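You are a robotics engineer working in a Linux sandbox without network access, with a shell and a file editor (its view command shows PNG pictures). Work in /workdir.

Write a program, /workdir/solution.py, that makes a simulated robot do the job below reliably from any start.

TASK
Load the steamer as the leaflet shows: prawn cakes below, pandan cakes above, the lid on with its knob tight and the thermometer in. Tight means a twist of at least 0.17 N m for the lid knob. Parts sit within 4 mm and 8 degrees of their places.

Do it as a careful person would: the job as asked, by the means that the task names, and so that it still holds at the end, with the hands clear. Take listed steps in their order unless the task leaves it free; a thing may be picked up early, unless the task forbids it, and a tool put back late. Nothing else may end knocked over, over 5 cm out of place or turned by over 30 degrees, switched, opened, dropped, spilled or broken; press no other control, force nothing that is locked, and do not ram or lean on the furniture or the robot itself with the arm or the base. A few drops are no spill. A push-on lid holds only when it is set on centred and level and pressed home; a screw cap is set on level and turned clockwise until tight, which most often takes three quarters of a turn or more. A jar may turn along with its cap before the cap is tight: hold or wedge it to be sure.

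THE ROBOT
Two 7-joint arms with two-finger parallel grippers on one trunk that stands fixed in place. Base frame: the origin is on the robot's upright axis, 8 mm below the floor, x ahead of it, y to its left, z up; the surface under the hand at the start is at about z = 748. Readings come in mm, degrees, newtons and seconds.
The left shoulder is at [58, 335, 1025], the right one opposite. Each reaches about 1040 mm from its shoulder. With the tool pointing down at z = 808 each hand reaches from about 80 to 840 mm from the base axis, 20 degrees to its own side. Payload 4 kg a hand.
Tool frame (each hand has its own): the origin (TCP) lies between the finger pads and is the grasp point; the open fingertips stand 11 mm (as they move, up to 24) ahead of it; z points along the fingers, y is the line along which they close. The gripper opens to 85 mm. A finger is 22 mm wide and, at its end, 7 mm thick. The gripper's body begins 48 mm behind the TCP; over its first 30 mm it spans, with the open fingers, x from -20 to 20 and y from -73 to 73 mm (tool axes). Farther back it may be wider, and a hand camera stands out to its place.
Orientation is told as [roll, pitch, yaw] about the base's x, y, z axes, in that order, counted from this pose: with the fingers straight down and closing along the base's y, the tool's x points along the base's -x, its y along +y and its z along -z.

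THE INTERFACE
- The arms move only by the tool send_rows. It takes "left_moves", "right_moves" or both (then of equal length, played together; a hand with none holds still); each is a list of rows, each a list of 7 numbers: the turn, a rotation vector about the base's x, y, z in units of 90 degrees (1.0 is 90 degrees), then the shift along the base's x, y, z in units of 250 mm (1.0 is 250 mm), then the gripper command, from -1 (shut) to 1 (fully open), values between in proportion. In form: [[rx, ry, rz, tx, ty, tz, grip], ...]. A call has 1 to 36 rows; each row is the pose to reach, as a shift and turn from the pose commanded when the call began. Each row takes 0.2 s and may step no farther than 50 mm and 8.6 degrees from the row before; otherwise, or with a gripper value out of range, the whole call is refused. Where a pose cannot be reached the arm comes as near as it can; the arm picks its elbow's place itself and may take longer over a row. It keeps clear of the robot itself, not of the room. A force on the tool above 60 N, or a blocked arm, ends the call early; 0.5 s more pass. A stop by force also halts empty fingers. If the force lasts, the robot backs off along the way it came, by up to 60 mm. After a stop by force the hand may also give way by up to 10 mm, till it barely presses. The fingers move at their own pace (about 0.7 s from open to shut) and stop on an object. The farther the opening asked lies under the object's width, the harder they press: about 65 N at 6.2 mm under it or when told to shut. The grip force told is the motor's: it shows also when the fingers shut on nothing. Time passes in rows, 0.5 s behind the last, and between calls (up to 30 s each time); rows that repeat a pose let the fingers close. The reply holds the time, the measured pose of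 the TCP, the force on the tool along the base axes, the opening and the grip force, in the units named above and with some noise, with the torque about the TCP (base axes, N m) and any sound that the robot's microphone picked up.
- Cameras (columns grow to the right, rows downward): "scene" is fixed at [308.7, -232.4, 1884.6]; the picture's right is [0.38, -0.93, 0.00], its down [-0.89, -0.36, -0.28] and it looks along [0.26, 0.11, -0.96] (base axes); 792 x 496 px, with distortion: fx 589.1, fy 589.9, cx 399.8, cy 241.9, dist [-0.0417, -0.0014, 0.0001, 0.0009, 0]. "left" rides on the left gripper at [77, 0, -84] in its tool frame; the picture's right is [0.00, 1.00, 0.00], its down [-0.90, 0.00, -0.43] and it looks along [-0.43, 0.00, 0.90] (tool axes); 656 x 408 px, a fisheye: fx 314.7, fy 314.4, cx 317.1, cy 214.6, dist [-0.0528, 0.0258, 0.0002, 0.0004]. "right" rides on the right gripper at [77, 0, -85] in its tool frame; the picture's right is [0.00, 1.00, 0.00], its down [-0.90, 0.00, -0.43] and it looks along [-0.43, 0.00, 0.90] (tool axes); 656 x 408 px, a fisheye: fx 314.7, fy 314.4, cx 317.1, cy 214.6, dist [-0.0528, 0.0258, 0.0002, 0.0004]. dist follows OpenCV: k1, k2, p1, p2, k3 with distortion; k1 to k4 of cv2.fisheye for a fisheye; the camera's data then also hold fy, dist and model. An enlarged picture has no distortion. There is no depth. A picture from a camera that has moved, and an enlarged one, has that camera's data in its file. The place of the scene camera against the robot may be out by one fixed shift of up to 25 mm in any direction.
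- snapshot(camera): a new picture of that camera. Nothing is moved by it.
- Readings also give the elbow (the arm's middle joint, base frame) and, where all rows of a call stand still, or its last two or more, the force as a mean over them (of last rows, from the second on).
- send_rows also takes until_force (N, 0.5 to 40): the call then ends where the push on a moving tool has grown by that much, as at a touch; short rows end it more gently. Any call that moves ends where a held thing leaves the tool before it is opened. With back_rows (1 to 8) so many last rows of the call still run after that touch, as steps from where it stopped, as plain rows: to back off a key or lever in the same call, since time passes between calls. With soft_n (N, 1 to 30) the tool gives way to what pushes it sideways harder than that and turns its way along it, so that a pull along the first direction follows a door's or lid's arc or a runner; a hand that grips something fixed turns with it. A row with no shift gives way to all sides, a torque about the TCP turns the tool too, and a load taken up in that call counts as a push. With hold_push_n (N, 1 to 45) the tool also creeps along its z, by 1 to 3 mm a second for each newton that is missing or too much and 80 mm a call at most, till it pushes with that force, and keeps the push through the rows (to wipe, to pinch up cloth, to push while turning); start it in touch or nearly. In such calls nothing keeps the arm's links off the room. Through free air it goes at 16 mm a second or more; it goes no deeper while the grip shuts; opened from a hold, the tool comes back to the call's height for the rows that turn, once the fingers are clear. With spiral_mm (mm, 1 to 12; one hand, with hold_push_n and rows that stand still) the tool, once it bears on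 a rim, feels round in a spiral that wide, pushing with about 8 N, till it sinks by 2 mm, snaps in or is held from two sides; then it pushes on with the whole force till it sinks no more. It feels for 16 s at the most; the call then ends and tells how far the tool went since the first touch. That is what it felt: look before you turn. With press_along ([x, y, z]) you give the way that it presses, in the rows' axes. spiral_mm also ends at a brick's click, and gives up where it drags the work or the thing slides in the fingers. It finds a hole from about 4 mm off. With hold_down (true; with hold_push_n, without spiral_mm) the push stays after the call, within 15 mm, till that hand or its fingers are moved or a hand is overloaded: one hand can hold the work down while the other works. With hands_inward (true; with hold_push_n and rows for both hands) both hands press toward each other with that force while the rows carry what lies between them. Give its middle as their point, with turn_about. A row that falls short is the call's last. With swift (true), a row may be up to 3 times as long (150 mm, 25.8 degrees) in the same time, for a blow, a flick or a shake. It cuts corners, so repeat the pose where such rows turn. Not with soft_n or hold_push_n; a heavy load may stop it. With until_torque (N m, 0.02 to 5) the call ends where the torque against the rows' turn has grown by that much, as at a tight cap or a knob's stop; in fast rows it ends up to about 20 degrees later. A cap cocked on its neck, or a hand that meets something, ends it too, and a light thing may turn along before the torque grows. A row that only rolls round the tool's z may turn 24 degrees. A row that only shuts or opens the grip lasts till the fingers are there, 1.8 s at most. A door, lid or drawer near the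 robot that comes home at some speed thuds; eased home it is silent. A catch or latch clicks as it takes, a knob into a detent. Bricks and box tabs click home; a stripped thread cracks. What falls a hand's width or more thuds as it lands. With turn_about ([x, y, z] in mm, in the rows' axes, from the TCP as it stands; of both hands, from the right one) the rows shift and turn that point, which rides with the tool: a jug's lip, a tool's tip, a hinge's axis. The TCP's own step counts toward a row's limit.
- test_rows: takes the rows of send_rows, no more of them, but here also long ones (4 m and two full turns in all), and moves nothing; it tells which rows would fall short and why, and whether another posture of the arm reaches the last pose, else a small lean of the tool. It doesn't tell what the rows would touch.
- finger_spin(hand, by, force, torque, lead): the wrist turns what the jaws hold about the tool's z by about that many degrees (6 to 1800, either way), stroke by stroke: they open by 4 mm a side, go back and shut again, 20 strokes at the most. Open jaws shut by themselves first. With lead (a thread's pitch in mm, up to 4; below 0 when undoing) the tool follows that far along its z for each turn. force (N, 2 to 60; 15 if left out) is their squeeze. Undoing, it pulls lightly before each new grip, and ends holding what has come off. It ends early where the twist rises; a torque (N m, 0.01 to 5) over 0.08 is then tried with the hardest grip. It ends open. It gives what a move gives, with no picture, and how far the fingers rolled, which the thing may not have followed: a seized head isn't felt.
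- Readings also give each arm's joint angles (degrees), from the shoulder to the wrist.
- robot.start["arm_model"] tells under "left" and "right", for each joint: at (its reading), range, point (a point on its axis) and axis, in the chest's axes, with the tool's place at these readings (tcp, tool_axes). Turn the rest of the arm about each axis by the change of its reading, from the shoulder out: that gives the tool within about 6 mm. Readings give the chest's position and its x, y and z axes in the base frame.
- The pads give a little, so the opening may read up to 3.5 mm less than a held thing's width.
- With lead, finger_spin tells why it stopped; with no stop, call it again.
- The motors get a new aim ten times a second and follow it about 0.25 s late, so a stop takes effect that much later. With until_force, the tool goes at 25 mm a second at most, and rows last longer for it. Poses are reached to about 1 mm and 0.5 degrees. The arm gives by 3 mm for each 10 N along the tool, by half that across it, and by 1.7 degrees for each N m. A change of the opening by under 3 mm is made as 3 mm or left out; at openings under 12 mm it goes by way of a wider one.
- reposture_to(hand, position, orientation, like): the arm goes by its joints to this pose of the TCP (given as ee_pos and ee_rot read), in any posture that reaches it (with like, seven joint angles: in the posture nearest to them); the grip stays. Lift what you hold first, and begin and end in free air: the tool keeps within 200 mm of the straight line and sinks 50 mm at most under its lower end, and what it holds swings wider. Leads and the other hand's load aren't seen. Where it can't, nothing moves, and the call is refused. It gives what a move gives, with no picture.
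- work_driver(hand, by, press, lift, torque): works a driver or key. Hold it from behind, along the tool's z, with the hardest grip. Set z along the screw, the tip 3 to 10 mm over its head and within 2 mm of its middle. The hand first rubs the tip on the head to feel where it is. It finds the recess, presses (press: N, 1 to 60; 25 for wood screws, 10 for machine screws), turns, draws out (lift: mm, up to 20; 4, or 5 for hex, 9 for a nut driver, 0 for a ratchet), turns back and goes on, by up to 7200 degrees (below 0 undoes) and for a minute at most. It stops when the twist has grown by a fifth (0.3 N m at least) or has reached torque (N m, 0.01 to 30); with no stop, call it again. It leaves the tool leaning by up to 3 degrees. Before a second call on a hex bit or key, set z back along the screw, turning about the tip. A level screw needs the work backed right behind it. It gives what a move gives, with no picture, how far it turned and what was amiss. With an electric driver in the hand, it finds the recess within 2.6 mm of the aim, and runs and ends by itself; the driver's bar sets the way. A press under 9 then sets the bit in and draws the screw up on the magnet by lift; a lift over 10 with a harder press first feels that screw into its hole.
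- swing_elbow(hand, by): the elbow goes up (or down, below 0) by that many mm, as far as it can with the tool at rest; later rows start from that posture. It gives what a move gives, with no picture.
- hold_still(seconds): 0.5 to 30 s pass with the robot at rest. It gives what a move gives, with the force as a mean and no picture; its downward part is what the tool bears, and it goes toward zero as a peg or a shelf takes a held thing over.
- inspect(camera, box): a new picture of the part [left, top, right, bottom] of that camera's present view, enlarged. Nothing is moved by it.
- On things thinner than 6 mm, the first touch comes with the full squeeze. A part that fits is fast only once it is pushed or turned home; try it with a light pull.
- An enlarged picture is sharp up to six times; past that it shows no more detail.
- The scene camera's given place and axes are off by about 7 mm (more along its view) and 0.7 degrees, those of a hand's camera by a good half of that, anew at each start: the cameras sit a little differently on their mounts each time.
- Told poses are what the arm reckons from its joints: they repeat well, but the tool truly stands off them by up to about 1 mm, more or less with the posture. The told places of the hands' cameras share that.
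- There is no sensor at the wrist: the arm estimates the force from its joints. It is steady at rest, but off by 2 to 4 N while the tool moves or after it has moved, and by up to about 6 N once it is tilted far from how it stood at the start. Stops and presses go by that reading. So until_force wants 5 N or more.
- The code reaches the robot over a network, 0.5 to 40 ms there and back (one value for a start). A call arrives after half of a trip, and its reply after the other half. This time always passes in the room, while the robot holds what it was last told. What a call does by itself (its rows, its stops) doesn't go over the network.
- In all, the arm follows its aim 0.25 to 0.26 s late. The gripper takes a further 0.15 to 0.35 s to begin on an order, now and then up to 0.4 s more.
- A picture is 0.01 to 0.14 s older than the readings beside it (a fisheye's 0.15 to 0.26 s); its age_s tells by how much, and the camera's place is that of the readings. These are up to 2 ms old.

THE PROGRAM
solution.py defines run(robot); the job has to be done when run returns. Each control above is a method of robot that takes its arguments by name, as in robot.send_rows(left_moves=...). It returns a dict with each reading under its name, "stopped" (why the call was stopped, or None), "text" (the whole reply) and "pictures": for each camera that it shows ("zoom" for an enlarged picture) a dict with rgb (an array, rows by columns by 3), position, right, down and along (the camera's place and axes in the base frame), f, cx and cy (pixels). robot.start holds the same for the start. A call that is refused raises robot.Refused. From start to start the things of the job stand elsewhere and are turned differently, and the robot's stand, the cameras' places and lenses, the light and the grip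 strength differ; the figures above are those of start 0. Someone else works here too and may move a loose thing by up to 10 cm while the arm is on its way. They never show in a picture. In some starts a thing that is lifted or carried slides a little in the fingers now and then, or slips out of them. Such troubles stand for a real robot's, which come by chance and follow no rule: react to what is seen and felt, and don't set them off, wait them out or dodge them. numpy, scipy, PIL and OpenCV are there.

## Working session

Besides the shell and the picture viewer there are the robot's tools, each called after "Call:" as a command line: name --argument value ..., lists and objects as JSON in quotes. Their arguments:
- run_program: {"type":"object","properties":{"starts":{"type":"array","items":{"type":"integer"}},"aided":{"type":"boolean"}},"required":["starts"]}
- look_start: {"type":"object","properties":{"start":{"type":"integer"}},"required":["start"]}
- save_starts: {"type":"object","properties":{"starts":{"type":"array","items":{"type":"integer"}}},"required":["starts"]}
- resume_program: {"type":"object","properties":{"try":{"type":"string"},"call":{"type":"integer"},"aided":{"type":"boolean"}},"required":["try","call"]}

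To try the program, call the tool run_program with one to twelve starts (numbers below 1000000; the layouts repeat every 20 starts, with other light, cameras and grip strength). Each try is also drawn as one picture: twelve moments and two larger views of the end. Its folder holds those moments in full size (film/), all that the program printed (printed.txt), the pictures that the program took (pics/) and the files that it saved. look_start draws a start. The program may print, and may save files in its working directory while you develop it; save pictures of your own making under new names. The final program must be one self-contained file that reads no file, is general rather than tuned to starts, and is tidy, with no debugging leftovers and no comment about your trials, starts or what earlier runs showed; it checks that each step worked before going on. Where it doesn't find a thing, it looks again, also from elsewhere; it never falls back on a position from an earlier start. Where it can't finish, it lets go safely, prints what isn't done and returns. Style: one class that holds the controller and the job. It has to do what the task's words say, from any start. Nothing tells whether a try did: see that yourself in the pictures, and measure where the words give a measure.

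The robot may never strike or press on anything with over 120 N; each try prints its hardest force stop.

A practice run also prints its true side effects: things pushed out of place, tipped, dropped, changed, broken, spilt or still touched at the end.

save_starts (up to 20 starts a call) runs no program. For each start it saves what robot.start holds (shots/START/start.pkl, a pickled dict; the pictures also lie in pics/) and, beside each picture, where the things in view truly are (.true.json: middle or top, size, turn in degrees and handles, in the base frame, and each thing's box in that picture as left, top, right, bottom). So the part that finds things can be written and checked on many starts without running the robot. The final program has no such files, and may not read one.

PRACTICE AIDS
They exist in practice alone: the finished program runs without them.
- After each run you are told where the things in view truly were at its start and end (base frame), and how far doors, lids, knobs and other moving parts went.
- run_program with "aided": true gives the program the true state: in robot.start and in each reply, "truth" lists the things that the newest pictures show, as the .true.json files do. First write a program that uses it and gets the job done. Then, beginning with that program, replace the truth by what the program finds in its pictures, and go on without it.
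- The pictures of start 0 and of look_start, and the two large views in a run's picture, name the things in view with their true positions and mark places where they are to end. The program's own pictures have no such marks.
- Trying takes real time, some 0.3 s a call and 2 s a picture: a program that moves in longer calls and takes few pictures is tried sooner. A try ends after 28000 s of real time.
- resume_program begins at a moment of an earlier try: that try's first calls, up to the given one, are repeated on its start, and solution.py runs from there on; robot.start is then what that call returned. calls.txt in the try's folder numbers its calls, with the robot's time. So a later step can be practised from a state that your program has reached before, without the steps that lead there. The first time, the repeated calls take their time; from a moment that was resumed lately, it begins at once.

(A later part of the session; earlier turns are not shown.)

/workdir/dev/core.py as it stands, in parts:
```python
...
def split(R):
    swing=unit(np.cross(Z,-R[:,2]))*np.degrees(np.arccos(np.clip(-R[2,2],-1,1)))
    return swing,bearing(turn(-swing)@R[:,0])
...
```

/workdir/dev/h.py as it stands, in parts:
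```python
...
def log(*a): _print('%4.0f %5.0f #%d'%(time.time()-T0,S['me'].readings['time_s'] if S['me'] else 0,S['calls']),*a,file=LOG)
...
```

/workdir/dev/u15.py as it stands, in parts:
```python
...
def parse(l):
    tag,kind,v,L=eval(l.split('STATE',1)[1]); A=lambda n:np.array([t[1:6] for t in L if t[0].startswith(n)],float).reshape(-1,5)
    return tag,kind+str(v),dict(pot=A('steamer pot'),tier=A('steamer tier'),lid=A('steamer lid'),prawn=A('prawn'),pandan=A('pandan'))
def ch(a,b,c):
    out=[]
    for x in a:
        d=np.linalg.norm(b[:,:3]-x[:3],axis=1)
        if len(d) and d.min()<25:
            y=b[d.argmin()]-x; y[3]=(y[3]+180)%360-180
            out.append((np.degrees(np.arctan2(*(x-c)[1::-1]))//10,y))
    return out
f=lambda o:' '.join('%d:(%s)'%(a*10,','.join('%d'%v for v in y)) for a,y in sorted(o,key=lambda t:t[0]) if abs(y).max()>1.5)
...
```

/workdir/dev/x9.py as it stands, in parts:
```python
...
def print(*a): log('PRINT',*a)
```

```bash
cd /workdir/dev; sed -n 264,610p p3.py
```

```text
        middle = at + up * shape.height / 2
        self.look_down(hand, middle, 260, up=up)
        pic = self.picture(hand, middle, 145)
        part = locate(pic, shape, at, 25, SLIDE_TURN if shape is POT else FREE)
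        if shape is not POT:
            poses = [(at + z * up, turn(swing(Z, up)) @ axes) for z in range(-32, 33, 8) for axes in tilts(30, 6)]
            askew = locate_askew(pic, shape, poses)
            part = askew if askew.score > part.score + 0.05 else part
        least = np.interp(tilt_of(part), [45, 70], [0.65, 0.55]) if is_lid(shape) else 0.5
        if part.score < least or abs(part.at[2] - at[2]) > 30:
            return None
        if norm(part.at - self.nearest_level(part.at)) < 4 and tilt_of(part) < 1.5:
            return part._replace(at=self.nearest_level(part.at), axes=levelled(part.axes))
        return part

    def look_around(self, hand, shape, first):
        """Finds a dropped tier or lid: on the steamer, near the first places, or leaning on the steamer's side."""
        top = self.parts[self.top]
        spots = [*first, *top.at + 140 * toward(SIDE[hand] * np.array([90, 30, 150]))]
        floors = [flat(spot) + Z * self.table for spot in spots]
        for floor, steepest in [(top.at + Z * (top.shape.height - NESTING), 12), *product(floors, [76])]:
            self.look_down(hand, floor + Z * (steepest + 14), 360, up=Z + unit(flat(floor - top.at)))
            rough = locate_askew(self.picture(hand), shape, leaning(floor, shape.radius, steepest))
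            part = self.look_at_large(hand, shape, rough.at, rough.axes[:, 2])
            if part and norm(part.at - top.at) > 20:
                return part

    def likely_places(self, hand, pic, shape):
        """Where within reach the hand's present view seems to show such a part, the likeliest place first."""
        def best(guesses, least):
            return [flat(f.at) + Z * self.table for f in sorted(guesses, key=lambda f: -f.score)[:4] if f.score > least]

        places = candidates(pic, shape, self.table)
        mine = SIDE[hand] * places[:, 1] > -30 if shape is TIER else abs(places[:, 1] - self.middle()) < 720
        within_reach = (abs(places[:, 0] - 600) < 380) & (self.room_on_left(places) > -20)
        places = places[mine & within_reach & ~self.hidden(pic, places, 3, 0)][:12]
        places = best([locate(pic, shape, at, 22, SLIDE_TURN) for at in places], 0.3)
        if shape.radius > 50:
            return places
        return best([locate(self.picture(hand, at + Z * 15, 55), shape, at, 25, SLIDE_TURN) for at in places], 0.5)

    def spot(self, hand, pic, shape):
        """Such a part, if a closer look bears out that the picture shows one."""
        for at in self.likely_places(hand, pic, shape):
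            if part := self.look_closely(hand, shape, at):
                return part

    def examine(self, hand, name, *shapes):
        """Measures a part of one of these shapes where it was last seen, or else searches the table for it."""
        last = self.parts.get(name)
        for shape in shapes:
            if part := last and self.look_closely(hand, shape, last.at, last.axes[:, 2]):
                return self.remember(name, part)
        first = [self.parts.pop(name).at] if last else []
        if name in self.dropped and shapes[0].radius > 50 and (part := self.look_around(hand, shapes[0], first)):
            return self.remember(name, part)
        for number, shape in product(range(3), shapes):
            for pic in self.sweep(hand, [number], [] if number else first):
                if part := self.spot(hand, pic, shape):
                    return self.remember(name, part)
        raise RuntimeError(f"the {name} is nowhere to be seen")

    def examine_top(self, hand, shape):
        """Measures the steamer's uppermost part. If that has moved by more than its play, the rest went along."""
        if self.top == "pot":
            return self.examine(hand, "pot", POT)
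        last = self.parts[self.top]
        if not (top := self.look_closely(hand, shape, last.at)):
            top = self.look_closely(hand, shape, locate(self.picture(hand), shape, last.at, 120, SLIDE_TURN).at)
        if not top:
            raise RuntimeError(f"the {self.top} is not to be seen on the steamer")
        if norm(shift := flat(top.at - last.at)) > (3 if shape is TIER else 10 + 3 * tilt_of(top)):
            self.parts.update({name: part._replace(at=part.at + shift)
                               for name, part in self.parts.items() if self.on_steamer(part.at)})
        return self.remember(self.top, top)

    def on_steamer(self, at):
        return "pot" in self.parts and norm(flat(at - self.parts["pot"].at)) < POT.radius

    def to_centre(self, part, most):
        """The shift, of that length at most, that brings a part over the pot's middle."""
        shift = flat(self.parts["pot"].at - part.at)
        return unit(shift) * min(norm(shift), most)

    # ------------------------------------------------------------ handling

    def in_hand(self, hand):
        (at, axes), (name, offset, turned) = self.pose(hand), self.held[hand]
        return self.parts[name]._replace(at=at + axes @ offset, axes=axes @ turned)

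    def hold(self, hand, name, part):
        at, axes = self.pose(hand)
        self.held[hand] = name, (part.at - at) @ axes, axes.T @ part.axes

    def part_with(self, hand):
        part, name = self.in_hand(hand), self.held.pop(hand)[0]
        self.parts[name] = part
        return name

    def holding(self, hand, at, axes):
        """The tool pose that brings the held part to this pose."""
        _, offset, turned = self.held[hand]
        return at - axes @ turned.T @ offset, axes @ turned.T

    def close_on(self, hand, name, part):
        self.parts[name] = part
        self.set_opening(hand, part.shape.grip.firm)
        if not self.grips(hand) or self.read(hand, "opening") > part.shape.grip.loose - 4:
            self.set_opening(hand, part.shape.grip.wide)
            raise RuntimeError(f"the fingers did not close on the {name}")
        self.hold(hand, name, part)

    def opening_for(self, part):
        return part.shape.grip.loose if self.on_steamer(part.at) else part.shape.grip.wide

    def grasp(self, hand, name, at, axes):
        """Takes a part with the tool at this pose, after a last look from just above it."""
        part = self.parts[name]
        self.make_ready(hand)
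        self.travel(hand, at - 48 * axes[:, 2], axes, self.opening_for(part))
        pic = self.picture(hand, part.at, 50) if part.shape.radius < 20 else self.picture(hand)
        seen = fit(pic, part.shape, [(part.at, part.axes)], 8, SLIDE_TURN)
        if seen.score < 0.35:
            raise RuntimeError(f"the {name} is not where it was")
        if part.shape.rests:
            seen = part
        at, up = at + seen.at - part.at, upward(axes)
        self.failed_grips.append((at, axes))
        if self.move(hand, at + 30 * up, until_force=8) or self.move(hand, at, until_force=8):
            self.move(hand, by=30 * up)
            raise RuntimeError(f"the fingers met something at the {name}")
        self.close_on(hand, name, seen)
        self.failed_grips.clear()
        self.move(hand, by=Z * 24, shift=8)

    def regard(self, hand):
        """Measures how the part sits in the fingers, in which it may have slid."""
        part, (tcp, axes) = self.in_hand(hand), self.pose(hand)
        pic = self.picture(hand, tcp + 14 * axes[:, 2], 40) if part.shape.radius < 50 else self.picture(hand)
        seen = in_fingers(pic, part)
        if seen.score < 0.3:
            raise RuntimeError(f"the {self.held[hand][0]} does not sit in the fingers as it should")
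        self.hold(hand, self.held[hand][0], seen)

    def seat(self, hand, at, axes, depth):
        """Lowers the held part by touch; where it does not sink into its place, tries again just beside."""
        tcp, turned = self.holding(hand, at, axes)
        for aside in [0 * Z, *1.5 * toward(np.arange(0, 360, 60))]:
            if self.move(hand, tcp + aside + Z * (depth + 4), turned, until_force=10):
                break
            self.move(hand, tcp + aside - Z * 2, shift=2.5, until_force=6)
            if self.pose(hand)[0][2] - tcp[2] < depth * 0.55:
                return
            self.move(hand, by=Z * 4)
        self.move(hand, by=Z * 20)
        raise RuntimeError(f"the {self.held[hand][0]} does not go into its place")

    def release(self, hand):
        self.set_opening(hand, self.parts[self.part_with(hand)].shape.grip.loose)
        self.move(hand, by=Z * 36, shift=12, pause=1)

    def set_down(self, hand, at, axes):
        self.travel(hand, *self.holding(hand, at + Z * 30, axes))
        self.move(hand, by=Z * -22, until_force=8)
        self.move(hand, by=Z * -10, shift=2, until_force=5)
        self.release(hand)

    def put_back(self, hand):
        """Sets the held part down where it was taken from."""
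        self.unwind(hand)
        part = self.parts[self.held[hand][0]]
        poses = [self.holding(hand, part.at, turn(Z * a) @ part.axes) for a in range(0, 360, 12)]
        self.set_down(hand, part.at, self.easiest(hand, poses, part.shape.grip.loose)[0][1] @ self.held[hand][2])

    def carry(self, hand, name, place, by):
        """Takes a part and seats it level at the place, turned by that angle or one that comes to the same."""
        part, plans = self.parts[name], []
        shape = part.shape
        leans = (0, 12, -12) if shape.radius > 50 else (0, 12, 22, 32, -15)
        for lean, side, first in product(leans, (1, -1)[:1 + bool(shape.grip.out)], range(0, shape.period, 12)):
            headings = np.arange(first, 360, shape.period)
            picks = [grip_pose(shape, part.at, a, lean, side, part.axes[:, 2]) for a in headings]
            puts = [grip_pose(shape, place + Z * 24, a + by, lean, side) for a in headings]
            (pick, cost), (put, more) = (self.easiest(hand, poses, shape.grip.wide) for poses in (picks, puts))
            plans.append((cost + more + (lean / 8) ** 2, pick, put))
        _, pick, put = min(plans, key=lambda plan: plan[0])
        axes = put[1] @ pick[1].T @ part.axes
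        self.grasp(hand, name, *pick)
        if shape.radius > 50 and part.at[2] < self.table + 4:
            self.vacated[hand].append(part.at)
        if tilt_of(part) > 10:
            self.move(hand, by=Z * 1.2 * tilt_of(part), shift=15)
        self.travel(hand, *self.holding(hand, place + Z * 26, axes))
        self.regard(hand)
        if shape is KNOB:
            place = self.steady_top(self.picture(hand)).at + Z * KNOB_SEAT
        self.seat(hand, place, axes, NESTING)
        self.release(hand)

    def grip_across(self, hand, part, slant):
        """The easiest grip across the width of a lying part, its axis at that slant to the fingers, and its cost."""
        floor, offsets = self.table, [0 * Z]
        if self.on_steamer(part.at):
            floor, offsets = self.parts[self.top].at[2] + PLATE, [X * x + Z * z for x in (0, -7, 7) for z in (0, 3)]
        poses, penalties, body = [], [], hand_points(part.shape.grip.loose)
        for roll, offset in product(range(0, 360, 6), offsets):
            axes = part.axes @ turn(Z * roll) @ turn(Y * -slant)
            at, lean = part.at - axes @ (14 * Z + offset), angle(axes[:, 2], -Z)
            if lean < 51 and abs(axes[2, 1]) < 0.45:
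                lowest = (at + body[body[:, 3] == 0, :3] @ axes.T)[:, 2].min()
                poses.append((at + upward(axes) * max(0, floor + 3 - lowest), axes))
                penalties.append((lean / 12) ** 2 + (axes[2, 1] / 0.07) ** 2 + 3 * abs(offset).sum())
        return self.easiest(hand, poses, self.opening_for(part), penalties) if poses else (None, np.inf)

    def set_upright(self, name):
        """Sets a fallen part on the table, as nearly upright as a hand can turn it."""
        part, plans = self.parts[name], []
        heights, angles = np.transpose(part.shape.rests)
        for hand in SIDE:
            spots = self.vacated[hand] + [part.at] * (not self.on_steamer(part.at))
            if not spots or SIDE[hand] * (self.middle() - part.at[1]) > 150:
                continue
            picks = {slant: self.grip_across(hand, part, slant) for slant in range(-180, 180, 5)}
            for lean in range(-50, 66, 5):
                poses = [(flat(spot) + Z * (self.table + heights[0]) - 14 * axes[:, 2], axes)
                         for spot in spots for axes in (tool(a, lean) for a in range(0, 360, 15))]
                put, more = self.easiest(hand, poses, part.shape.grip.wide)
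                for slant, (pick, cost) in picks.items():
                    plans.append((cost + more + (angle(put[1] @ turn(Y * slant) @ Z, Z) / 9) ** 2, hand, pick, put))
        _, hand, pick, (at, axes) = min(plans, key=lambda plan: plan[0])
        self.grasp(hand, name, *pick)
        turned = axes @ self.held[hand][2]
        height = np.interp(angle(turned[:, 2], Z), angles, heights)
        self.set_down(hand, flat(at + 14 * axes[:, 2]) + Z * (self.table + height), turned)

    def steady_top(self, pic):
        """The steamer's uppermost part as this picture, taken from just above it, shows it."""
        top = self.parts[self.top]
        seen = fit(pic, top.shape, [(top.at, top.axes)], 10, SLIDE)
        if seen.score < 0.2:
            raise RuntimeError("the steamer is not where it was")
        return seen

    # ------------------------------------------------------------ the job: each step returns True once it is seen done

    def view_tier(self, hand, name):
        """Looks at a tier from several sides, which tells how the camera sits on the hand."""
        tier, views = self.examine(hand, name, TIER), []
        middle, poses = tier.at + Z * 12, [(tier.at + Z * z, tier.axes) for z in range(-10, 11, 2)]
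        for heading, lean, distance in ((0, 25, 330), (75, 35, 230), (75, 5, 210), (-75, 0, 210)):
            self.look_down(hand, middle, distance, [SIDE[hand] * heading], [lean])
            pic = self.picture(hand, middle, 95)
            views.append((pic, fit(pic, TIER, poses, 20, FREE, tries=3)))
        self.tier_views[hand] = views
        return min(seen.score for _, seen in views) > 0.4 and mount_errors([views])[2] < 0.7

    def survey(self):
        errors, self.table, _ = mount_errors(list(self.tier_views.values()))
        self.mount = dict(zip(self.tier_views, errors))
        self.parts = {name: part._replace(at=flat(part.at) + Z * self.table) for name, part in self.parts.items()}
        pot = self.examine("right", "pot", POT)
        pics = [pic for hand in ("right", "left") for pic in self.sweep(hand, [0])]
        self.parts.update({f"leaflet {k}": leaflet for k, leaflet in enumerate(leaflets_in(pics, pot.at))})
        for note, pic in product((self.note_cakes, self.note_clutter), pics):
            note(pic)
        return True

    def stack(self, hand, name, shape):
        """Sets a tier or the lid on the steamer, centred over the pot and turned like it."""
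        if not (covered := self.brought(name)):
            base = self.examine_top(hand, TIER)
            turned = wrap(yaw_of(base) - self.yaw, base.shape.period)
            self.yaw += turned * (base.shape is POT or abs(turned) > 5)
        base, part = self.parts[self.top], self.examine(hand, name, shape)
        if covered and not self.brought(name):
            return False
        place = base.at + self.to_centre(base, 0.9) + Z * (base.shape.height - NESTING)
        by = wrap(self.yaw - yaw_of(part), shape.period)
        if norm(part.at - place) > 2.8 or tilt_of(part) > 1.5 or abs(by) > (7 if shape is LID else 4):
            return self.carry(hand, name, place, by)
        self.top = name
        return True

    def lacks(self, flavour):
        return sum(flavour in name for name in self.parts) < len(HOLES)

    def add_cake(self, kind, cup):
        self.remember(f"{kind} cake {next(self.numbers)}", cup)

    def fill(self, flavour):
        """Sets one more cake in the top tier, or first stands up one that has fallen over."""
        self.find_cakes(flavour)
        tier = self.parts[self.top]
        loaded = [part.at for name, part in self.parts.items() if name.startswith("loaded")]
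        holes = (HOLES + Z * CUP_SEAT) @ tier.axes.T
        holes = [hole for hole in holes if all(norm(tier.at + hole - at) > 20 for at in loaded)]
        if not holes:
            return flavour in self.recounted or self.recount(flavour)
        names = [name for name in self.parts if name.startswith(flavour)]
        if not names:
            raise RuntimeError(f"no more {flavour} cakes are to be seen")
        for self.handled in names:
            if self.parts[self.handled].shape is FALLEN_CUP:
                return self.set_upright(self.handled)
        hand, self.handled, *plan = self.plan_cake(names, holes)
        self.load_cake(hand, self.handled, *plan)

    def recount(self, flavour):
        """Looks the full tier over, since setting one cake in may have upset another."""
        self.check_tier("right", flavour)
        self.recounted.add(flavour)

    def plan_cake(self, names, holes):
        """Shares the holes out so that every cake can be brought to its own, and picks the easiest one."""
        def picking(at, hand, lean):
            poses = [grip_pose(CUP, at, a, lean) for a in range(0, 360, 12)]
            return self.easiest(hand, poses, CUP.grip.wide, excess(SIDE[hand] * (middle - at)[1], 100, 10))

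        def putting(hole, hand, lean):
            poses = [grip_pose(CUP, middle + hole + Z * 54, bearing(hole) + a, lean) for a in (0, 180)]
            return self.easiest(hand, poses, CUP.grip.loose, (lean / 8) ** 2)

        middle, styles, plans = self.parts[self.top].at, list(product(SIDE, (0, 12, 22, -15))), []
        picks = [[picking(self.parts[name].at, *style) for style in styles] for name in names]
        puts = [[putting(hole, *style) for style in styles] for hole in holes]
        costs = np.array([[[a[1] + b[1] for a, b in zip(pick, put)] for put in puts] for pick in picks])
        for cake, hole in zip(*linear_sum_assignment(costs.min(2))):
            style = costs[cake, hole].argmin()
            hand, (pick, cost), (put, _) = styles[style][0], picks[cake][style], puts[hole][style]
            urgency = 20 * self.on_steamer(self.aim[hand][:3]) - cost
            plans.append((urgency, hand, names[cake], holes[hole], pick, put))
        return max(plans, key=lambda plan: plan[0])[1:]

    def load_cake(self, hand, name, hole, pick, put):
        self.grasp(hand, name, *pick)
        self.travel(hand, *put)
        self.regard(hand)
        place = self.steady_top(self.picture(hand)).at + hole
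        self.seat(hand, place, levelled(self.in_hand(hand).axes), 10)
        self.release(hand)
        pic = self.picture(hand, place + Z * 20, 70)
        with suppress(RuntimeError):
            place = self.steady_top(pic).at + hole
        if not seated(pic, place):
            raise RuntimeError(f"the {name} does not sit in its hole")
        self.parts[f"loaded {name}"] = self.parts.pop(name)._replace(at=place)
```

```bash
cd /workdir/dev; export OMP_NUM_THREADS=1; python3 u17.py 073 | cut -c1-330; grep -h YAWERR ../runs/073*/log.txt | python3 -c "
import sys,collections,numpy as np
D=collections.defaultdict(list)
for l in sys.stdin:
    w=l.split(); D[w[-2]].append(float(w[-1]))
for k,v in D.items(): v=np.abs(v); print(k,len(v),np.percentile(v,[50,75,90,100]).round(1))
"
```

```text
402 #649 boss16 #886 boss0 #3872 B! {'Setback B riding': 1, 'The steamer is loaded.': 1}
403 #433 boss16 #502 boss16 #508 boss16 #511 boss16! #817 boss16 #982 boss16! #1000 boss0 #2884 A #2892 B! #2910 D! #3346 B #3828 B {'the prawn cake 7 slipped out of the left hand': 1, 'the prawn cake 18 slipped out of the left han': 1, 'The steamer is loaded.': 1}
404 #983 boss16 {'the prawn cake 7 is not where it was': 1, 'Setback D riding': 3, 'Setback B riding': 1, 'Setback A riding': 1, 'The steamer is loaded.': 1}
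407 #366 boss0! #1160 C #1319 A #1338 A! #1717 A #2103 A #2114 A! {'Setback A stopped in row 1 (right hand): the ': 1, 'Setback D riding': 1, 'Setback C riding': 2, 'The steamer is loaded.': 1}
411 #331 boss0 #358 boss0! #364 boss18.5! #397 boss16 #481 boss18.5 #511 boss18.5 #529 boss0 #556 boss16! #559 boss0 #628 boss18.5 #634 boss0! #811 boss16 #823 boss16! #826 boss16 #847 boss16 #1218 A! #1569 C #1656 A! #1737 D! #3189 A! #3355 C #3360 C #3416 A {'the lower tier is not where it was': 1, 'Setback D riding': 5, 'Setb
414 #297 boss16! #717 boss16! #816 boss18.5! {'the lower tier is not where it was': 1, 'the knob does not go into its place': 8, 'Not done: the knob, tightening the knob': 1}
417 #592 boss0 #820 boss16 #1803 B #2806 B! #3686 A #4099 C {'The steamer is loaded.': 1}
435 #799 boss18.5 #946 boss16 #1709 A! #1837 A! #2306 A #2358 C! #2384 C #2391 C! #2684 C! #2692 A! #2702 B! #2710 A! {'The steamer is loaded.': 1}
506 #283 boss16! #373 boss16! #376 boss18.5! #619 boss0 #661 boss18.5 #1129 A #1150 B #2573 B #2659 B #2713 A! {'Setback D riding': 1, 'The steamer is loaded.': 1}
511 #964 boss16! #1460 B #1575 A #1878 B #1940 A #2602 A {'The steamer is loaded.': 1}
A 1close 10!!!!/609  3air 8!!!/609  4drop 2!!/609  fail 1!/2
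B 1close 8!!!/559  2lift 3/559  3air 0/559  4drop 1!/559
C 1close 3/572  2lift 2/572  3air 0/572  4drop 4!!!/572
D 0left 0/640  1close 0/640  3air 2!!/640  4drop 0/640  fail 0/10  fail2 0/10
S start 0/9
boss0 1close 5!/242  2lift 2!/242  3open 3!/242
boss16 1close 7!!/294  2lift 2!/294  3open 12!!!!!!/294
boss18.5 1close 1!/262  2lift 2!/262  3open 5!/262
boss18.5 275 [0. 0. 1. 9.]
boss0 244 [0. 0. 1. 7.]
boss16 299 [0. 0. 1. 5.]
```

```bash
cd /workdir/dev; export OMP_NUM_THREADS=1; ls -lt x*.py | head -12; for r in $(grep -l ' STATE ' ../runs/*/log.txt | sed 's/.*runs.\(...\).*/\1/' | sort -u); do echo "== $r $(ls -d ../runs/${r}_* | wc -l)"; python3 u17.py $r 2>&1 | grep -v '^[0-9]* ' | cut -c1-260 | tail -12; done
```

```text
-rw-r--r-- 1 agent agent 3994 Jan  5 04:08 x9.py
-rw-r--r-- 1 agent agent 1573 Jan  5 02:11 x8.py
-rw-r--r-- 1 agent agent  711 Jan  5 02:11 x4.py
-rw-r--r-- 1 agent agent 4000 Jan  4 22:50 x7.py
-rw-r--r-- 1 agent agent 2329 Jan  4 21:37 x6.py
-rw-r--r-- 1 agent agent 2269 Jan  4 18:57 x5.py
-rw-r--r-- 1 agent agent  572 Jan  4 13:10 x3.py
-rw-r--r-- 1 agent agent  602 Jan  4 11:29 x2.py
-rw-r--r-- 1 agent agent 2038 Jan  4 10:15 x1.py
== 057 12
F0 after 1/40  held 6/40
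F1 after 1!/40  held 5!/40
R0 
R1 after 3/6  straight 1/5
T0 after 3!!/41  held 3/40  straight 0/41
T1 after 1/40  held 3!/40  straight 0/38
== 059 1
A0 close 1!/18  lift 1!/18  open 1!/18
B0 close 0/18  lift 1!/18  open 0/18
W0 back 0/18  push 0/18
== 060 1
A0 close 1/24  lift 2/24  open 0/24
B0 close 1/24  lift 1/24  open 0/24
W0 back 2/24  push 2!/24
== 061 12
down10 ro36.1 0/62  lm0.2 0/62  lm0.3 0/62  lo44.4 0/62
down11 ro36.1 0/52  lm0.2 0/52  lm0.3 0/53  lo44.4 0/53
drop ro36 3!!!/413
feel0 lm0 0/97  lturn_by_feel0 1/1593  ro19 0/97
feel1 lm0 0/117  lturn_by_feel0 0/1913  ro19 2/117
free0 lo0 0/65  lo30 0/42  lo44 0/42  lm0 0/59  lm30 0/42  lm44 0/42  lm48 0/65
free1 lo0 0/68  lo30 0/14  lo44 0/14  lm0 0/66  lm30 0/14  lm44 0/14  lm48 0/68
free2 lo0 0/81  lo30 0/28  lo44 0/28  lm0 0/77  lm30 0/28  lm44 0/28  lm48 0/81
lift0 rm0.1 8!!/214
lift1 rm0.1 2!/199  rm0.2 0/199
lift2 rm0.1 3/214  rm0.2 0/214
st rm48.1 0/107  rm48.2 0/107  ro30.3 0/107  rm30.4 0/107  rm30.5 0/107  rm30.6 0/107  rm30.7 2!!/107  ro48.8 0/107  rrelease48.9 0/107
== 073 10
A 1close 10!!!!/609  3air 8!!!/609  4drop 2!!/609  fail 1!/2
B 1close 8!!!/559  2lift 3/559  3air 0/559  4drop 1!/559
C 1close 3/572  2lift 2/572  3air 0/572  4drop 4!!!/572
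D 0left 0/640  1close 0/640  3air 2!!/640  4drop 0/640  fail 0/10  fail2 0/10
S start 0/9
boss0 1close 5!/242  2lift 2!/242  3open 3!/242
boss16 1close 7!!/294  2lift 2!/294  3open 12!!!!!!/294
boss18.5 1close 1!/262  2lift 2!/262  3open 5!/262
```

```bash
cd /workdir/dev; sed -n 1,175p p1.py
```

```text
"""Loads the rice cake steamer: two tiers of cakes, the lid, its knob and the thermometer.

Lengths are in mm, angles in degrees, forces in N. A pose is a pair (position, axes).
Parts are found by fitting their outlines to the edges in the hand cameras' pictures.
"""
from collections import namedtuple
from contextlib import suppress
from functools import partial
from itertools import count, islice, product, takewhile

import cv2
import numpy as np
from scipy.ndimage import maximum_filter1d, uniform_filter1d
from scipy.optimize import least_squares, linear_sum_assignment
from scipy.spatial.distance import cdist
from scipy.spatial.transform import Rotation

X, Y, Z = UPRIGHT = np.eye(3)


# ---------------------------------------------------------------- geometry

def norm(v):
    return np.linalg.norm(v, axis=-1)


def unit(v):
    return v / (norm(v)[..., None] + 1e-12)


def flat(v):
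    return v * np.array([1.0, 1.0, 0.0])


def turn(vector):
    return Rotation.from_rotvec(np.array(vector, float), degrees=True).as_matrix()


def turn_of(axes):
    return Rotation.from_matrix(axes).as_rotvec(degrees=True)


def angle(a, b):
    return np.degrees(np.arccos(np.clip(unit(a) @ unit(b), -1, 1)))


def swing(a, b):
    """The rotation vector that takes direction a to direction b."""
    return unit(np.cross(a, b)) * angle(a, b)


def toward(degrees):
    a = np.radians(degrees)
    return np.stack([np.cos(a), np.sin(a), 0 * a], -1)


def bearing(v):
    return np.degrees(np.arctan2(v[1], v[0]))


def wrap(degrees, period=360):
    return (degrees + period / 2) % period - period / 2


# ---------------------------------------------------------------- the parts

# An upright part's frame stands at the middle of its foot; one that may lie any way has it in its widest piece.
# period: the turn after which it looks the same. edges: rows of a point and its tangent.
# grain: the pixel size at which to search for them. contour: gives the edges that depend on the eye's place.
# bulk: cylinders (x, y, top, radius) for the hands to keep clear of. rests: the heights and tilts at which it may lie.
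Shape = namedtuple("Shape", "radius height period edges grain bulk grip contour rests", defaults=[None, None, ()])
# Where the fingertips take a part (height, distance from its axis), and the openings to come, hold and let go with.
Grip = namedtuple("Grip", "height out wide firm loose")
Found = namedtuple("Found", "shape at axes score")


def tilt_of(part):
    return angle(part.axes[:, 2], Z)


def levelled(axes, up=Z):
    return turn(swing(axes[:, 2], up)) @ axes


def yaw_of(part):
    return bearing(levelled(part.axes)[:, 0])


def ring(radius, z, points, middle=0 * Z):
    a = np.arange(points) * 360 / points
    return np.hstack([middle + radius * toward(a) + Z * z, toward(a + 90)])


def line(a, b, points):
    return np.hstack([np.linspace(a, b, points), np.tile(unit(np.subtract(b, a)), (points, 1))])


def belly(eye, radius, z, bend, points):
    """The outline of a rounded underside: a tube of radius bend that runs round a ring."""
    rows = ring(radius, z, points)
    out, away = unit(flat(rows[:, :3])), eye - rows[:, :3]
    sight = (away * out).sum(1) + 1j * away[:, 2]
    slope = np.angle(sight) - np.sign(sight.imag) * np.arccos(np.minimum(bend / abs(sight), 1))
    rows[:, :3] += bend * (out * np.cos(slope)[:, None] + Z * np.sin(slope)[:, None])
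    return rows[slope < -0.1 * (eye[2] > z)]


def cup_contour(eye):
    cake = ring(21.1, 20, 24)
    at_rim = cake[:, :3] + (eye - cake[:, :3]) * 6 / (eye[2] - 20)
    return np.vstack([belly(eye, 12.4, 14.2, 11.1, 60), cake[norm(flat(at_rim)) < 20.5]])


def gauge_contour(eye):
    dial, stem, side = (17, -5, 6), (2, 6, 33), unit(np.cross(Z, eye))
    face = [ring(1.3, -7, 12), ring(14.75, -6, 48), ring(16, -6, 36)] if angle(eye, -Z) < 70 else []
    flanks = [line(s * r * side + Z * low, s * r * side + Z * high, (high - low) // 2)
              for r, low, high in (dial, stem) for s in (1, -1)]
    rows = np.vstack([ring(17, -5, 36), ring(17, 6, 36), *face, *flanks])
    rows = unhidden(eye, [(17, -5), (17, 6), (2, 6), (2, 33)], rows)
    return rows[abs(rows[:, 3:] @ unit(eye)) < 0.96]


def unhidden(eye, profile, rows):
    """The edges that are not behind a round part with this profile of corners (radius, z)."""
    radii, heights = np.transpose(profile)
    way = rows[:, None, :3] + unit(eye - rows[:, None, :3]) * np.geomspace(1, 50, 16)[:, None]
    return rows[(norm(way[..., :2]) > np.interp(way[..., 2], heights, radii, 0, 0) - 0.1).all(1)]


def turned_contour(eye, profile, marks):
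    """The outline of a round part from any side and the rings that mark it, in even steps as they are seen."""
    radii, heights = np.transpose(profile)
    at_eye = radii[1:] + np.diff(radii) / np.diff(heights) * (eye[2] - heights[1:])
    facing = np.degrees(np.arccos(np.clip(at_eye / (norm(eye[:2]) + 1e-9), -1, 1)))
    rows = [ring(r, z, int(6 * r)) for r, z in marks]
    for (r, z), below, above in zip(profile[1:], facing, facing[1:]):
        corner = ring(r, z, int(6 * r))
        around = angle(flat(corner[:, :3]), flat(eye))
        rows.append(corner[(around < below) != (around < above)])
    for k, side in product(np.flatnonzero(facing % 180), (1, -1)):
        a, b = (r * toward(bearing(eye) + side * facing[k]) + Z * z for r, z in profile[k:k + 2])
        rows.append(line(a, b, int(norm(b - a))))
    rows = np.vstack(rows)
    lengths = np.cumsum(norm(np.cross(rows[:, 3:], unit(eye))))
    return unhidden(eye, profile, rows[np.diff(lengths // 2.5, prepend=0) > 0])


def fallen(shape, profile, marks, angles):
    """A round part that may lie tilted by any of these angles."""
    rests = [((np.array(profile) @ toward(tilt - 90)[:2]).max(), tilt) for tilt in angles]
    contour = partial(turned_contour, profile=profile, marks=[profile[0], profile[-1], *marks])
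    return Shape(shape.radius, profile[0][1], period=12, edges=NO_EDGES, grain=0.65,
                 bulk=[(0, 0, 0, shape.radius)], grip=shape.grip, contour=contour, rests=rests)


NO_EDGES = np.zeros((0, 6))
HOLES = 53 * toward(54 + 72 * np.arange(5))
VENTS = [r * toward(a + 72 * k) for k in range(5)
         for r, a in ((20, 0), (20, 36), (40, 18), (52, 18), (64, 18), (76, 13.42), (76, 22.58))]
HANDLE = np.vstack([line([-14, y, 53], [14, y, 53], 8) for y in (116.3, 125.3)]
                   + [line([s * x, 103, 53], [s * (x - 1.1), 113, 53], 8) for x in (20.7, 29.7) for s in (1, -1)])
BOARD = np.array([[0, 210, 0], [0, -210, 0], [134, -210, 265], [134, 210, 265]], float)
GROMMET = np.array([56.0, 0, 35])
LEVELS = np.array([0, 68, 106, 144])
NESTING, PLATE, CUP_SEAT, KNOB_SEAT = 8, 12.5, 7.5, 44.5
THREAD_TURNS, THREAD_PITCH = 4, 1.0

POT = Shape(97, 76, period=180, grain=0.8,
            edges=np.vstack([ring(92.9, 76, 50), ring(95.1, 76, 50), HANDLE, HANDLE * [1, -1, 1, 1, -1, 1]]),
            bulk=[(0, 0, 76, 97), (0, 100, 58, 30), (0, -100, 58, 30)])
TIER = Shape(97, 46, period=72, grain=0.8,
             edges=np.vstack([ring(92.9, 46, 50), ring(95.1, 46, 50), *(ring(17, PLATE, 24, hole) for hole in HOLES),
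                              *(ring(1.8, PLATE, 4, vent) for vent in VENTS)]),
             bulk=[(0, 0, 46, 97)], grip=Grip(24, 94, 25, 0, 20))
```

```bash
cd /workdir/dev; sed -n 175,215p p1.py; cat x7.py; grep -n "def grip_pose" -A32 p2.py
```

```text
             bulk=[(0, 0, 46, 97)], grip=Grip(24, 94, 25, 0, 20))
CUP = Shape(24, 26, period=12, grain=0.3,
            edges=np.vstack([ring(23.35, 26, 60), ring(21.75, 26, 48)]), contour=cup_contour,
            bulk=[(0, 0, 26, 24)], grip=Grip(14.5, 0, 62, 45, 54))
LID = Shape(96, 52, period=360, grain=0.8,
            edges=np.vstack([ring(95.6, 9, 50), ring(89.4, 9, 50), ring(9.9, 40, 24), ring(7.9, 0, 24, GROMMET)]),
            bulk=[(0, 0, 10, 96), (0, 0, 22, 80), (0, 0, 52, 10), (*GROMMET, 8)], grip=Grip(25.5, 0, 45, 0, 40))
KNOBBED_LID = LID._replace(edges=np.vstack([LID.edges[LID.edges[:, 2] < 40], ring(15.9, 66, 36)]),
                           bulk=LID.bulk + [(0, 0, 69, 18)])
KNOB = Shape(18, 24, period=12, grain=0.3,
             edges=ring(15.9, 24, 60), contour=partial(belly, radius=16.8, z=12.2, bend=0, points=28),
             bulk=[(0, 0, 24, 18)], grip=Grip(9, 0, 50, 30, 48))
GAUGE = Shape(17, 36, period=12, grain=0.7,
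              edges=NO_EDGES, contour=gauge_contour, rests=[(6, 0), (40, 180), (16.2, 90), (17.3, 118)],
              bulk=[(0, 0, 0, 17)], grip=Grip(0, 0, 46, 28, 42))
FALLEN_CUP = fallen(CUP, [(15.5, -20), (15.5, -14.1), (19.6, -14), (22.9, -10.6), (23.6, -4.4), (23.6, 6)],
                    [(13.4, -20), (22, 6)], np.linspace(0, 180, 14))
FALLEN_KNOB = fallen(KNOB, [(11, -18), (11, -11), (17, -6), (17, 4), (16, 6)], [], range(60, 181, 15))
LEAFLET = Shape(210, 265, period=360, grain=3,
                edges=np.vstack([line(BOARD[k - 1], BOARD[k], 30) for k in range(4)]),
                bulk=[(x, y, min(2 * x, 265), 14) for x in range(10, 200, 20) for y in range(-200, 201, 20)])

# Which of three shifts and three turns a fit may change.
SLIDE, SLIDE_TURN, SHIFT, SHIFT_TILT, FREE = [0, 1], [0, 1, 5], [0, 1, 2], [0, 1, 2, 3, 4], [0, 1, 2, 3, 4, 5]


# ---------------------------------------------------------------- pictures

def fisheye_stretch(pic, off_axis):
    return 1 + sum(k * off_axis ** (2 * i + 2) for i, k in enumerate(pic["dist"]))


def project(pic, points):
    """Pixels of points, as complex numbers: column + i row."""
    d = points - pic["position"]
    side, depth = d @ pic["right"] + 1j * (d @ pic["down"]), d @ pic["along"]
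    if pic.get("model") == "fisheye":
        off_axis = np.arctan2(abs(side), depth)
        side = side / (abs(side) + 1e-9) * off_axis * fisheye_stretch(pic, off_axis)
    else:
        side = side / np.maximum(depth, 1)

V=dict(l=0,e=0,d=0,kind='R',n=0,on=False,ph='')
def state(s,tag):
    s.robot.inspect(camera='right' if V['ph'].startswith('st') else 'left',box=[220,80,420,300])
    L=[(t['name'][:12],*t['centre'],t['yaw'],t['tilt']) for t in S['truth'] if abs(t['centre'][0]-s.parts['pot'].at[0])<80 and abs(t['centre'][1]-s.parts['pot'].at[1])<80]
    log('STATE',repr((tag,V['ph'],'',L))); return L
_play=Dev.play
def play(s,h,stops,*a,**k):
    try: return _play(s,h,stops,*a,**k)
    finally:
        c=sys._getframe(2).f_code.co_name
        if V['on'] and c not in('park','look_down','make_ready'): V['k']=V.get('k',0)+1; state(s,h[0]+c+('%d'%s.opening[h])+('.%d'%V['k'] if V['ph'][:2] in('st','li','do') else ''))
Dev.play=play
def phase(p): V.update(ph=p,k=0,on=True)
def hold_lid(s,lid):
    yaw=bearing(lid.axes[:,0]); at,axes=fork_pose(lid.at,yaw)
    s.travel("right", at + Z * 22, axes, 24); phase('close')
    if s.move("right", at, shift=4, until_force=8) and s.aim["right"][2] > at[2] + 3: raise RuntimeError("met grommet")
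    s.set_opening("right", 0)
    shift = flat(s.parts["upper tier"].at - lid.at); shift = unit(shift) * min(norm(shift), 2) * (norm(shift) < 5)
    phase('lift%d'%V['l'])
    if V['l']==0: s.move("right", at+shift+Z*3, axes, shift=1.5)
    if V['l']==1: s.move("right", at+Z*3.5, axes); s.move("right", at+shift+Z*3.5, axes)
    if V['l']==2: s.play("right", [coordinates(at+Z*z, axes, s.aim['right'][6]) for z in (7,3.5)]); s.move("right", at+shift+Z*3.5, axes)
    phase('free%d'%V['l'])
    return shift + Z * 2
def tighten1(s):
    V['on']=False
    lid = s.examine_top("right", KNOBBED_LID)
    T=[t for t in S['truth'] if t['name']=='steamer tier']; L=[t for t in S['truth'] if t['name']=='steamer lid']
    u=s.parts['upper tier']; s.parts['upper tier']=u._replace(at=flat(lid.at+np.subtract(max(T,key=lambda t:t['centre'][2])['centre'],L[0]['centre']))+Z*u.at[2])
    seat, ahead = lid.at + Z * KNOB_SEAT, bearing(lid.at - SHOULDER["left"])
    short = norm(overreach("left", *grip_pose(KNOB, seat, 0)))
    lean, half = (short / 3.2, 50) if short > 11 else (0, 100)
    s.park("right")
    s.travel("left", *grip_pose(KNOB, seat + Z * 20, ahead - half, lean), KNOB.grip.loose)
    seat += np.mean([s.knob_offset(seat, heading, lean) for heading in (ahead - half, ahead + half)], 0)
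    seat += hold_lid(s,lid)
    h=ahead+half
    if V['kind']=='L':
        phase('drop'); s.set_opening('right',36); V['on']=False; s.move('right',by=Z*20); return True
    if V['kind']=='R':
        s.round_knob(seat, h, lean, until_force=10)
        while True:
            s.set_opening("left", 30); b=min(1400-s.screwed,2*half); s.round_knob(seat-Z*.5,h-b,lean,until_torque=.7)
            s.set_opening('left',44); s.round_knob(seat,h,lean)
            if s.screwed>1399: break
        s.set_opening('left',0)
    else:
        h-=RNG.uniform(0,2*half-95)
        s.round_knob(seat,h-40,lean); s.set_opening('left',0); s.round_knob(seat,h,lean); s.screwed=1410
    phase('feel%d'%V['e'])
    s.set_opening('right',19); up=Z*(1.5 if V['e'] else -.5)
    s.round_knob(seat+up,h,lean)
    tight=s.turn_by_feel(seat+up,h-95,lean)
    phase('down%d%d'%(V['e'],V['d']))
    s.set_opening("right", 36)
    s.round_knob(seat+up*V['e'], s.aim["left"][6] + wrap(s.yaw - bearing(lid.axes[:, 0])) + 2, lean)
    s.move("left", by=Z * (-2+1.5*V['d'])-up*V['e'])
    s.set_opening("left", 44); V['on']=False
    for hand in SIDE: s.move(hand, by=Z * 20, shift=10)
    if not tight: print('not tight')
    return True
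RNG=np.random.default_rng()
def tighten(s):
    t0=time.time(); k=0
    while time.time()-t0<3600:
        V.update(l=int(RNG.integers(3)),e=int(RNG.integers(2)),d=int(RNG.integers(2)),kind='R' if k==0 else 'TLL'[k%3]); k+=1
        ok=SteamerLoader.persist(s,partial(tighten1,s),1)
        if not ok and k==1: k=0
        if V['kind']!='L' or not ok:
            phase('st'); SteamerLoader.persist(s,s.straighten_lid,2); V['on']=False
    return True
Dev.tighten=tighten
291:def grip_pose(shape, at, heading, lean=0, side=1, up=Z):
292-    """The tool pose that holds a part which stands at this place, its axis pointing that way."""
293-    axes, tilt = tool(heading, lean), turn(swing(Z, up))
294-    pads = side * shape.grip.out * axes[:, 1] + Z * (shape.grip.height + 8 + 9 * abs(axes[2, 0]))
295-    return at + tilt @ (pads - (fingertip(shape.grip.loose - 10) - 8) * axes[:, 2]), tilt @ axes
296-
297-
298-def fork_pose(lid, yaw):
299-    """The tool pose that has the lid's grommet between the fingertips, with the hand leaning away from the knob."""
300-    axes = tool(yaw, -55)
301-    return lid + turn(Z * yaw) @ (GROMMET - [1.5, 0, 10]) - axes @ [11, 0, fingertip(18)], axes
```

```bash
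cd /workdir/dev; export OMP_NUM_THREADS=1; cat > u18.py <<'E'
import sys; a=sys.argv[1:]; sys.argv=sys.argv[:1]
from u15 import *
for D in sorted(sum((glob.glob('/workdir/runs/'+x+'*') for x in a),[])):
    prev=None; cyc=collections.Counter()
    for l in open(D+'/log.txt'):
        if ' STATE ' in l:
            tag,kind,d=parse(l); ph='b' if kind[0]=='b' else 'g'; cyc[ph]+=tag=='1close'
            if not(len(d['pot']) and len(d['lid']) and len(d['tier'])==2): continue
            if prev and prev['lid'][0,4]<4:
                for k in('prawn','pandan'): prev[k]=prev[k][prev[k][:,4]<2]
                c={k:ch(prev[k],d[k],d['pot'][0]) for k in d}
                Y=[y for k in('prawn','pandan') for _,y in c[k]]
                tilt=any(abs(y[4])>4 for y in Y)
                g=lambda y:','.join('%d'%v for v in y)
                t2=prev['tier'][prev['tier'][:,2].argmax()]; t1=prev['tier'][prev['tier'][:,2].argmin()]
                if tilt: print(D[-3:],cyc[ph],kind,tag,'off',g((prev['lid'][0]-t2)[:2]),g((t2-t1)[:2]),g((t1-prev['pot'][0])[:2]),'dlid',g(c['lid'][0][1]),'t',[g(y[[0,1,3]]) for _,y in c['tier']],'| up',f(c['pandan']),'| low',f(c['prawn']))
            prev=d
    print(D[-3:],dict(cyc))
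E
python3 u18.py 073 | cut -c1-230
```

```text
402 250 B 1close off 1,0 -2,0 2,0 dlid -4,0,1,5,1 t ['-1,0,1', '-2,0,0'] | up -180:(-3,1,0,1,0) -40:(-3,1,0,1,0) 30:(-5,3,0,-2,0) 100:(-5,1,2,-12,17) | low -180:(-2,-1,0,1,0)
402 {'g': 274, 'b': 98}
403 17 boss16 3open off -2,1 1,1 1,-1 dlid 1,1,-16,-1,0 t ['0,0,0', '-3,0,-1'] | up -180:(-6,-1,2,18,19) -110:(-5,4,2,-10,22) -40:(-7,-1,3,15,35) 30:(-8,0,3,18,36) | low 
403 70 boss16 1close off -1,-1 0,2 1,0 dlid 1,2,1,-2,0 t ['-1,1,1', '-2,0,-1'] | up -110:(-5,0,0,4,0) 100:(-4,2,0,16,0) 180:(-6,-1,2,8,16) | low -110:(-2,1,0,2,0) 100:(-1,2,0,0,0)
403 150 B 1close off -3,0 1,0 0,1 dlid 3,0,0,-3,0 t ['1,0,-1', '-2,0,-4'] | up -180:(-3,5,0,-6,0) 100:(3,-2,3,-63,25) | low 
403 151 D 3air off 2,-1 1,-1 1,1 dlid -3,1,-1,4,1 t ['0,0,0', '0,0,0'] | up 40:(-1,-1,0,1,5) | low 
403 {'g': 259, 'b': 85}
404 {'g': 230, 'b': 83}
407 12 boss0 1close off 0,0 -1,2 -1,0 dlid 0,0,3,-1,1 t ['1,2,0', '0,-1,-1'] | up -120:(0,-3,3,3,17) -50:(-2,-1,3,0,11) 30:(1,-7,8,-4,22) 100:(1,-1,3,0,13) 170:(1,2,2,-1,2) | low -120:(0,2,1,-1,1) -50:(1,3,0,0,0) 30:(1,3,1,0,0) 10
407 27 A 1close off 0,-2 1,1 0,1 dlid -2,1,1,2,1 t ['0,1,1', '-2,1,0'] | up -120:(-3,4,3,23,31) -40:(-16,-8,7,60,13) 100:(-2,1,0,0,0) 170:(-1,1,0,-87,0) | low -40:(2,0,0,0,0) 170:(-1,0,0,2,0)
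407 100 A fail off -1,-1 1,0 1,1 dlid -9,-2,5,16,6 t ['-3,-2,-1', '-5,-3,-3'] | up 100:(-3,-5,0,3,0) 170:(-1,-2,3,-3,20) | low -120:(-2,-1,0,-1,0) -40:(-5,-3,0,-2,0) 30:(-2,-1,0,-1,0) 100:(-2,-1,0,-2,0) 170:(-2,-1,0,-1,0)
407 {'g': 338, 'b': 76}
411 9 boss0 3open off 1,0 -1,2 -1,0 dlid -1,-1,-16,-1,-1 t ['0,0,0', '1,-1,-1'] | up -120:(2,-2,0,-10,0) 30:(4,-1,0,0,0) 100:(4,-1,2,7,11) 170:(3,2,2,3,12) | low 
411 10 boss18.5 2lift off -1,1 0,1 -1,0 dlid 1,0,16,3,0 t ['0,0,-1', '-2,0,-2'] | up -120:(-8,1,2,-30,34) -40:(-6,-6,2,4,35) 30:(-4,-3,0,2,0) | low 
411 31 boss16 3open off 2,2 -1,-1 -1,2 dlid 0,-2,-16,-5,0 t ['0,0,0', '1,0,1'] | up -140:(2,1,0,0,0) -50:(2,2,2,2,12) 170:(2,-1,0,3,0) | low 
411 40 boss0 2lift off 0,1 0,-1 -1,2 dlid 0,-2,17,5,0 t ['0,0,-1', '1,1,-4'] | up -170:(5,1,0,-3,0) 30:(7,-2,2,12,35) 170:(5,7,2,-4,27) | low 
411 61 boss16 2lift off 1,0 -1,1 -1,2 dlid -3,-2,16,-1,0 t ['0,0,1', '1,-1,4'] | up -160:(0,1,0,2,0) -50:(5,6,2,18,31) 30:(1,3,0,2,0) 80:(-1,1,0,3,0) | low 
411 15 A 3air off 0,-2 -1,2 -1,1 dlid 0,3,3,1,2 t ['-1,0,0', '-1,-2,0'] | up -20:(-5,-18,-4,14,32) 30:(-4,-7,2,0,37) 80:(-7,0,0,4,0) 130:(-1,-3,0,1,0) 180:(-1,-4,0,2,0) | low 
411 55 A 3air off 1,0 -1,-1 -2,0 dlid 2,0,2,-2,1 t ['0,0,0', '1,-1,0'] | up 90:(1,1,1,-1,6) | low 
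411 63 D 3air off -1,0 -1,-2 -2,0 dlid 2,2,-1,0,1 t ['0,0,0', '0,0,0'] | up 90:(0,1,1,0,5) | low 
411 201 A 1close off 0,-2 1,2 -1,2 dlid -1,0,0,2,0 t ['2,0,-1', '1,-3,2'] | up -40:(-1,-7,3,3,40) 80:(4,-3,0,1,0) 100:(3,0,0,1,0) 130:(2,-1,0,1,0) | low -40:(3,-1,0,-2,0) 30:(2,0,0,0,0)
411 {'g': 220, 'b': 70}
414 3 boss16 1close off 1,1 -1,0 0,0 dlid 1,-1,0,0,0 t ['1,0,-1', '3,-1,-2'] | up -180:(1,3,2,15,27) -110:(-1,1,2,2,22) -40:(2,-1,0,1,0) 40:(5,-3,2,18,18) 110:(6,0,2,10,20) | low 
414 49 boss16 3open off 1,-1 -2,1 -1,1 dlid -1,1,-16,0,0 t ['1,0,0', '2,-1,-1'] | up -110:(0,-5,2,13,22) -30:(2,-2,0,2,0) 40:(2,1,0,8,0) 110:(2,-1,0,-2,0) | low 
414 60 boss18.5 3open off 2,-1 -2,1 -1,2 dlid 0,1,-13,-1,6 t ['-1,0,-1', '6,-4,-4'] | up -180:(3,-1,0,-19,15) -30:(2,-5,9,-17,6) 40:(4,-7,7,48,29) 110:(7,-1,-2,-6,6) | low -180:(-2,4,0,-7,0) -100:(-3,2,0,-4,0) -30:(-3,1,0,0,0) 30:
414 {'g': 0, 'b': 80}
417 163 B 1close off 2,0 -1,0 1,-1 dlid -3,0,0,4,0 t ['0,0,0', '0,2,2'] | up -180:(2,-1,0,2,0) -110:(0,-1,0,-19,0) -40:(-2,8,3,4,31) 30:(-2,5,0,5,0) 110:(-1,2,0,-1,0) | low 
417 {'g': 285, 'b': 83}
435 48 A 3air off 0,2 2,0 0,0 dlid -1,-4,3,-1,1 t ['1,2,0', '1,0,1'] | up -180:(-1,1,0,-3,0) -100:(-1,24,6,9,0) -30:(1,3,2,-8,20) 30:(0,2,0,-1,0) 110:(-3,1,2,-21,19) | low -30:(0,3,0,1,0) 40:(1,4,0,7,0)
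435 60 A 1close off -1,-1 1,-1 1,2 dlid 2,0,0,-2,0 t ['0,-1,0', '0,1,0'] | up -180:(0,-1,2,-3,14) | low 40:(-1,-3,0,-3,0)
435 108 C 4drop off -1,0 0,0 2,0 dlid 0,0,-2,0,-1 t ['0,0,0', '0,0,0'] | up -20:(2,0,2,0,6) | low 
435 111 C 4drop off -1,1 -1,-1 0,-1 dlid 1,0,-2,0,-1 t ['0,0,0', '0,0,0'] | up -20:(2,-1,2,0,7) | low 
435 138 C 4drop off -1,1 0,1 1,-1 dlid 1,0,-2,0,-1 t ['0,0,0', '0,0,0'] | up -20:(2,-1,2,0,8) | low 
435 139 A 4drop off -1,2 0,1 1,-1 dlid 1,-1,-2,-1,0 t ['0,0,0', '0,0,0'] | up -20:(2,-1,2,0,8) | low 
435 140 B 4drop off -2,0 0,1 1,-1 dlid 0,0,-2,0,-1 t ['0,0,0', '0,0,0'] | up -20:(1,0,1,0,5) | low 
435 141 A 4drop off 0,-1 0,1 1,-1 dlid 1,0,-2,0,0 t ['0,0,0', '0,0,0'] | up -20:(2,0,2,0,9) | low 
435 {'g': 271, 'b': 90}
506 2 boss16 3open off 1,1 0,-1 -1,0 dlid 0,-1,-16,0,0 t ['0,3,0', '1,2,0'] | up -180:(1,0,0,-5,0) -110:(-1,-1,3,-9,17) -40:(0,-4,3,-3,25) 30:(0,2,0,-4,0) 100:(0,3,0,-2,0) | low -180:(-1,2,0,-1,0) -40:(-1,2,0,0,0) 100:(-2,4,0,2,0)
506 12 boss16 3open off 0,-1 -2,0 0,2 dlid 0,1,-16,-1,0 t ['-1,-3,0', '1,0,0'] | up -120:(2,3,3,-2,17) 30:(0,-2,0,-1,0) 100:(-1,-2,0,0,0) 170:(-1,-2,0,1,0) | low 
506 13 boss18.5 1close off -1,0 0,3 -1,0 dlid -1,0,0,-2,0 t ['0,4,1', '-2,0,1'] | up -60:(5,16,-3,-5,37) 30:(-1,3,2,-8,6) 100:(-2,3,2,-11,14) 180:(-2,1,2,-21,16) | low -110:(1,2,0,0,0) -40:(0,3,0,0,0) 180:(0,2,0,0,0)
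506 152 A 1close off -1,-1 0,0 0,0 dlid 2,1,0,-1,0 t ['0,-2,-1', '0,1,-1'] | up -100:(-7,-15,-3,10,36) -40:(-1,-2,0,1,0) 40:(1,-2,0,0,0) 100:(-2,4,3,-16,27) 160:(-12,-7,-3,14,27) | low -110:(0,-3,0,2,0) 110:(0,-3,0,1,0) 180:(-1,-5
506 {'g': 260, 'b': 75}
511 78 boss16 3open off -2,0 1,2 2,0 dlid 1,-1,-15,-2,-1 t ['0,2,-1', '-1,0,-1'] | up -120:(-3,2,2,2,15) -40:(2,0,0,-8,0) 30:(0,-1,1,3,8) 100:(1,1,0,2,0) 170:(-3,2,0,-8,0) | low -110:(-3,3,0,-2,0) -40:(0,1,0,-2,0) 30:(2,-1,0,-1,0)
511 {'g': 243, 'b': 78}
```

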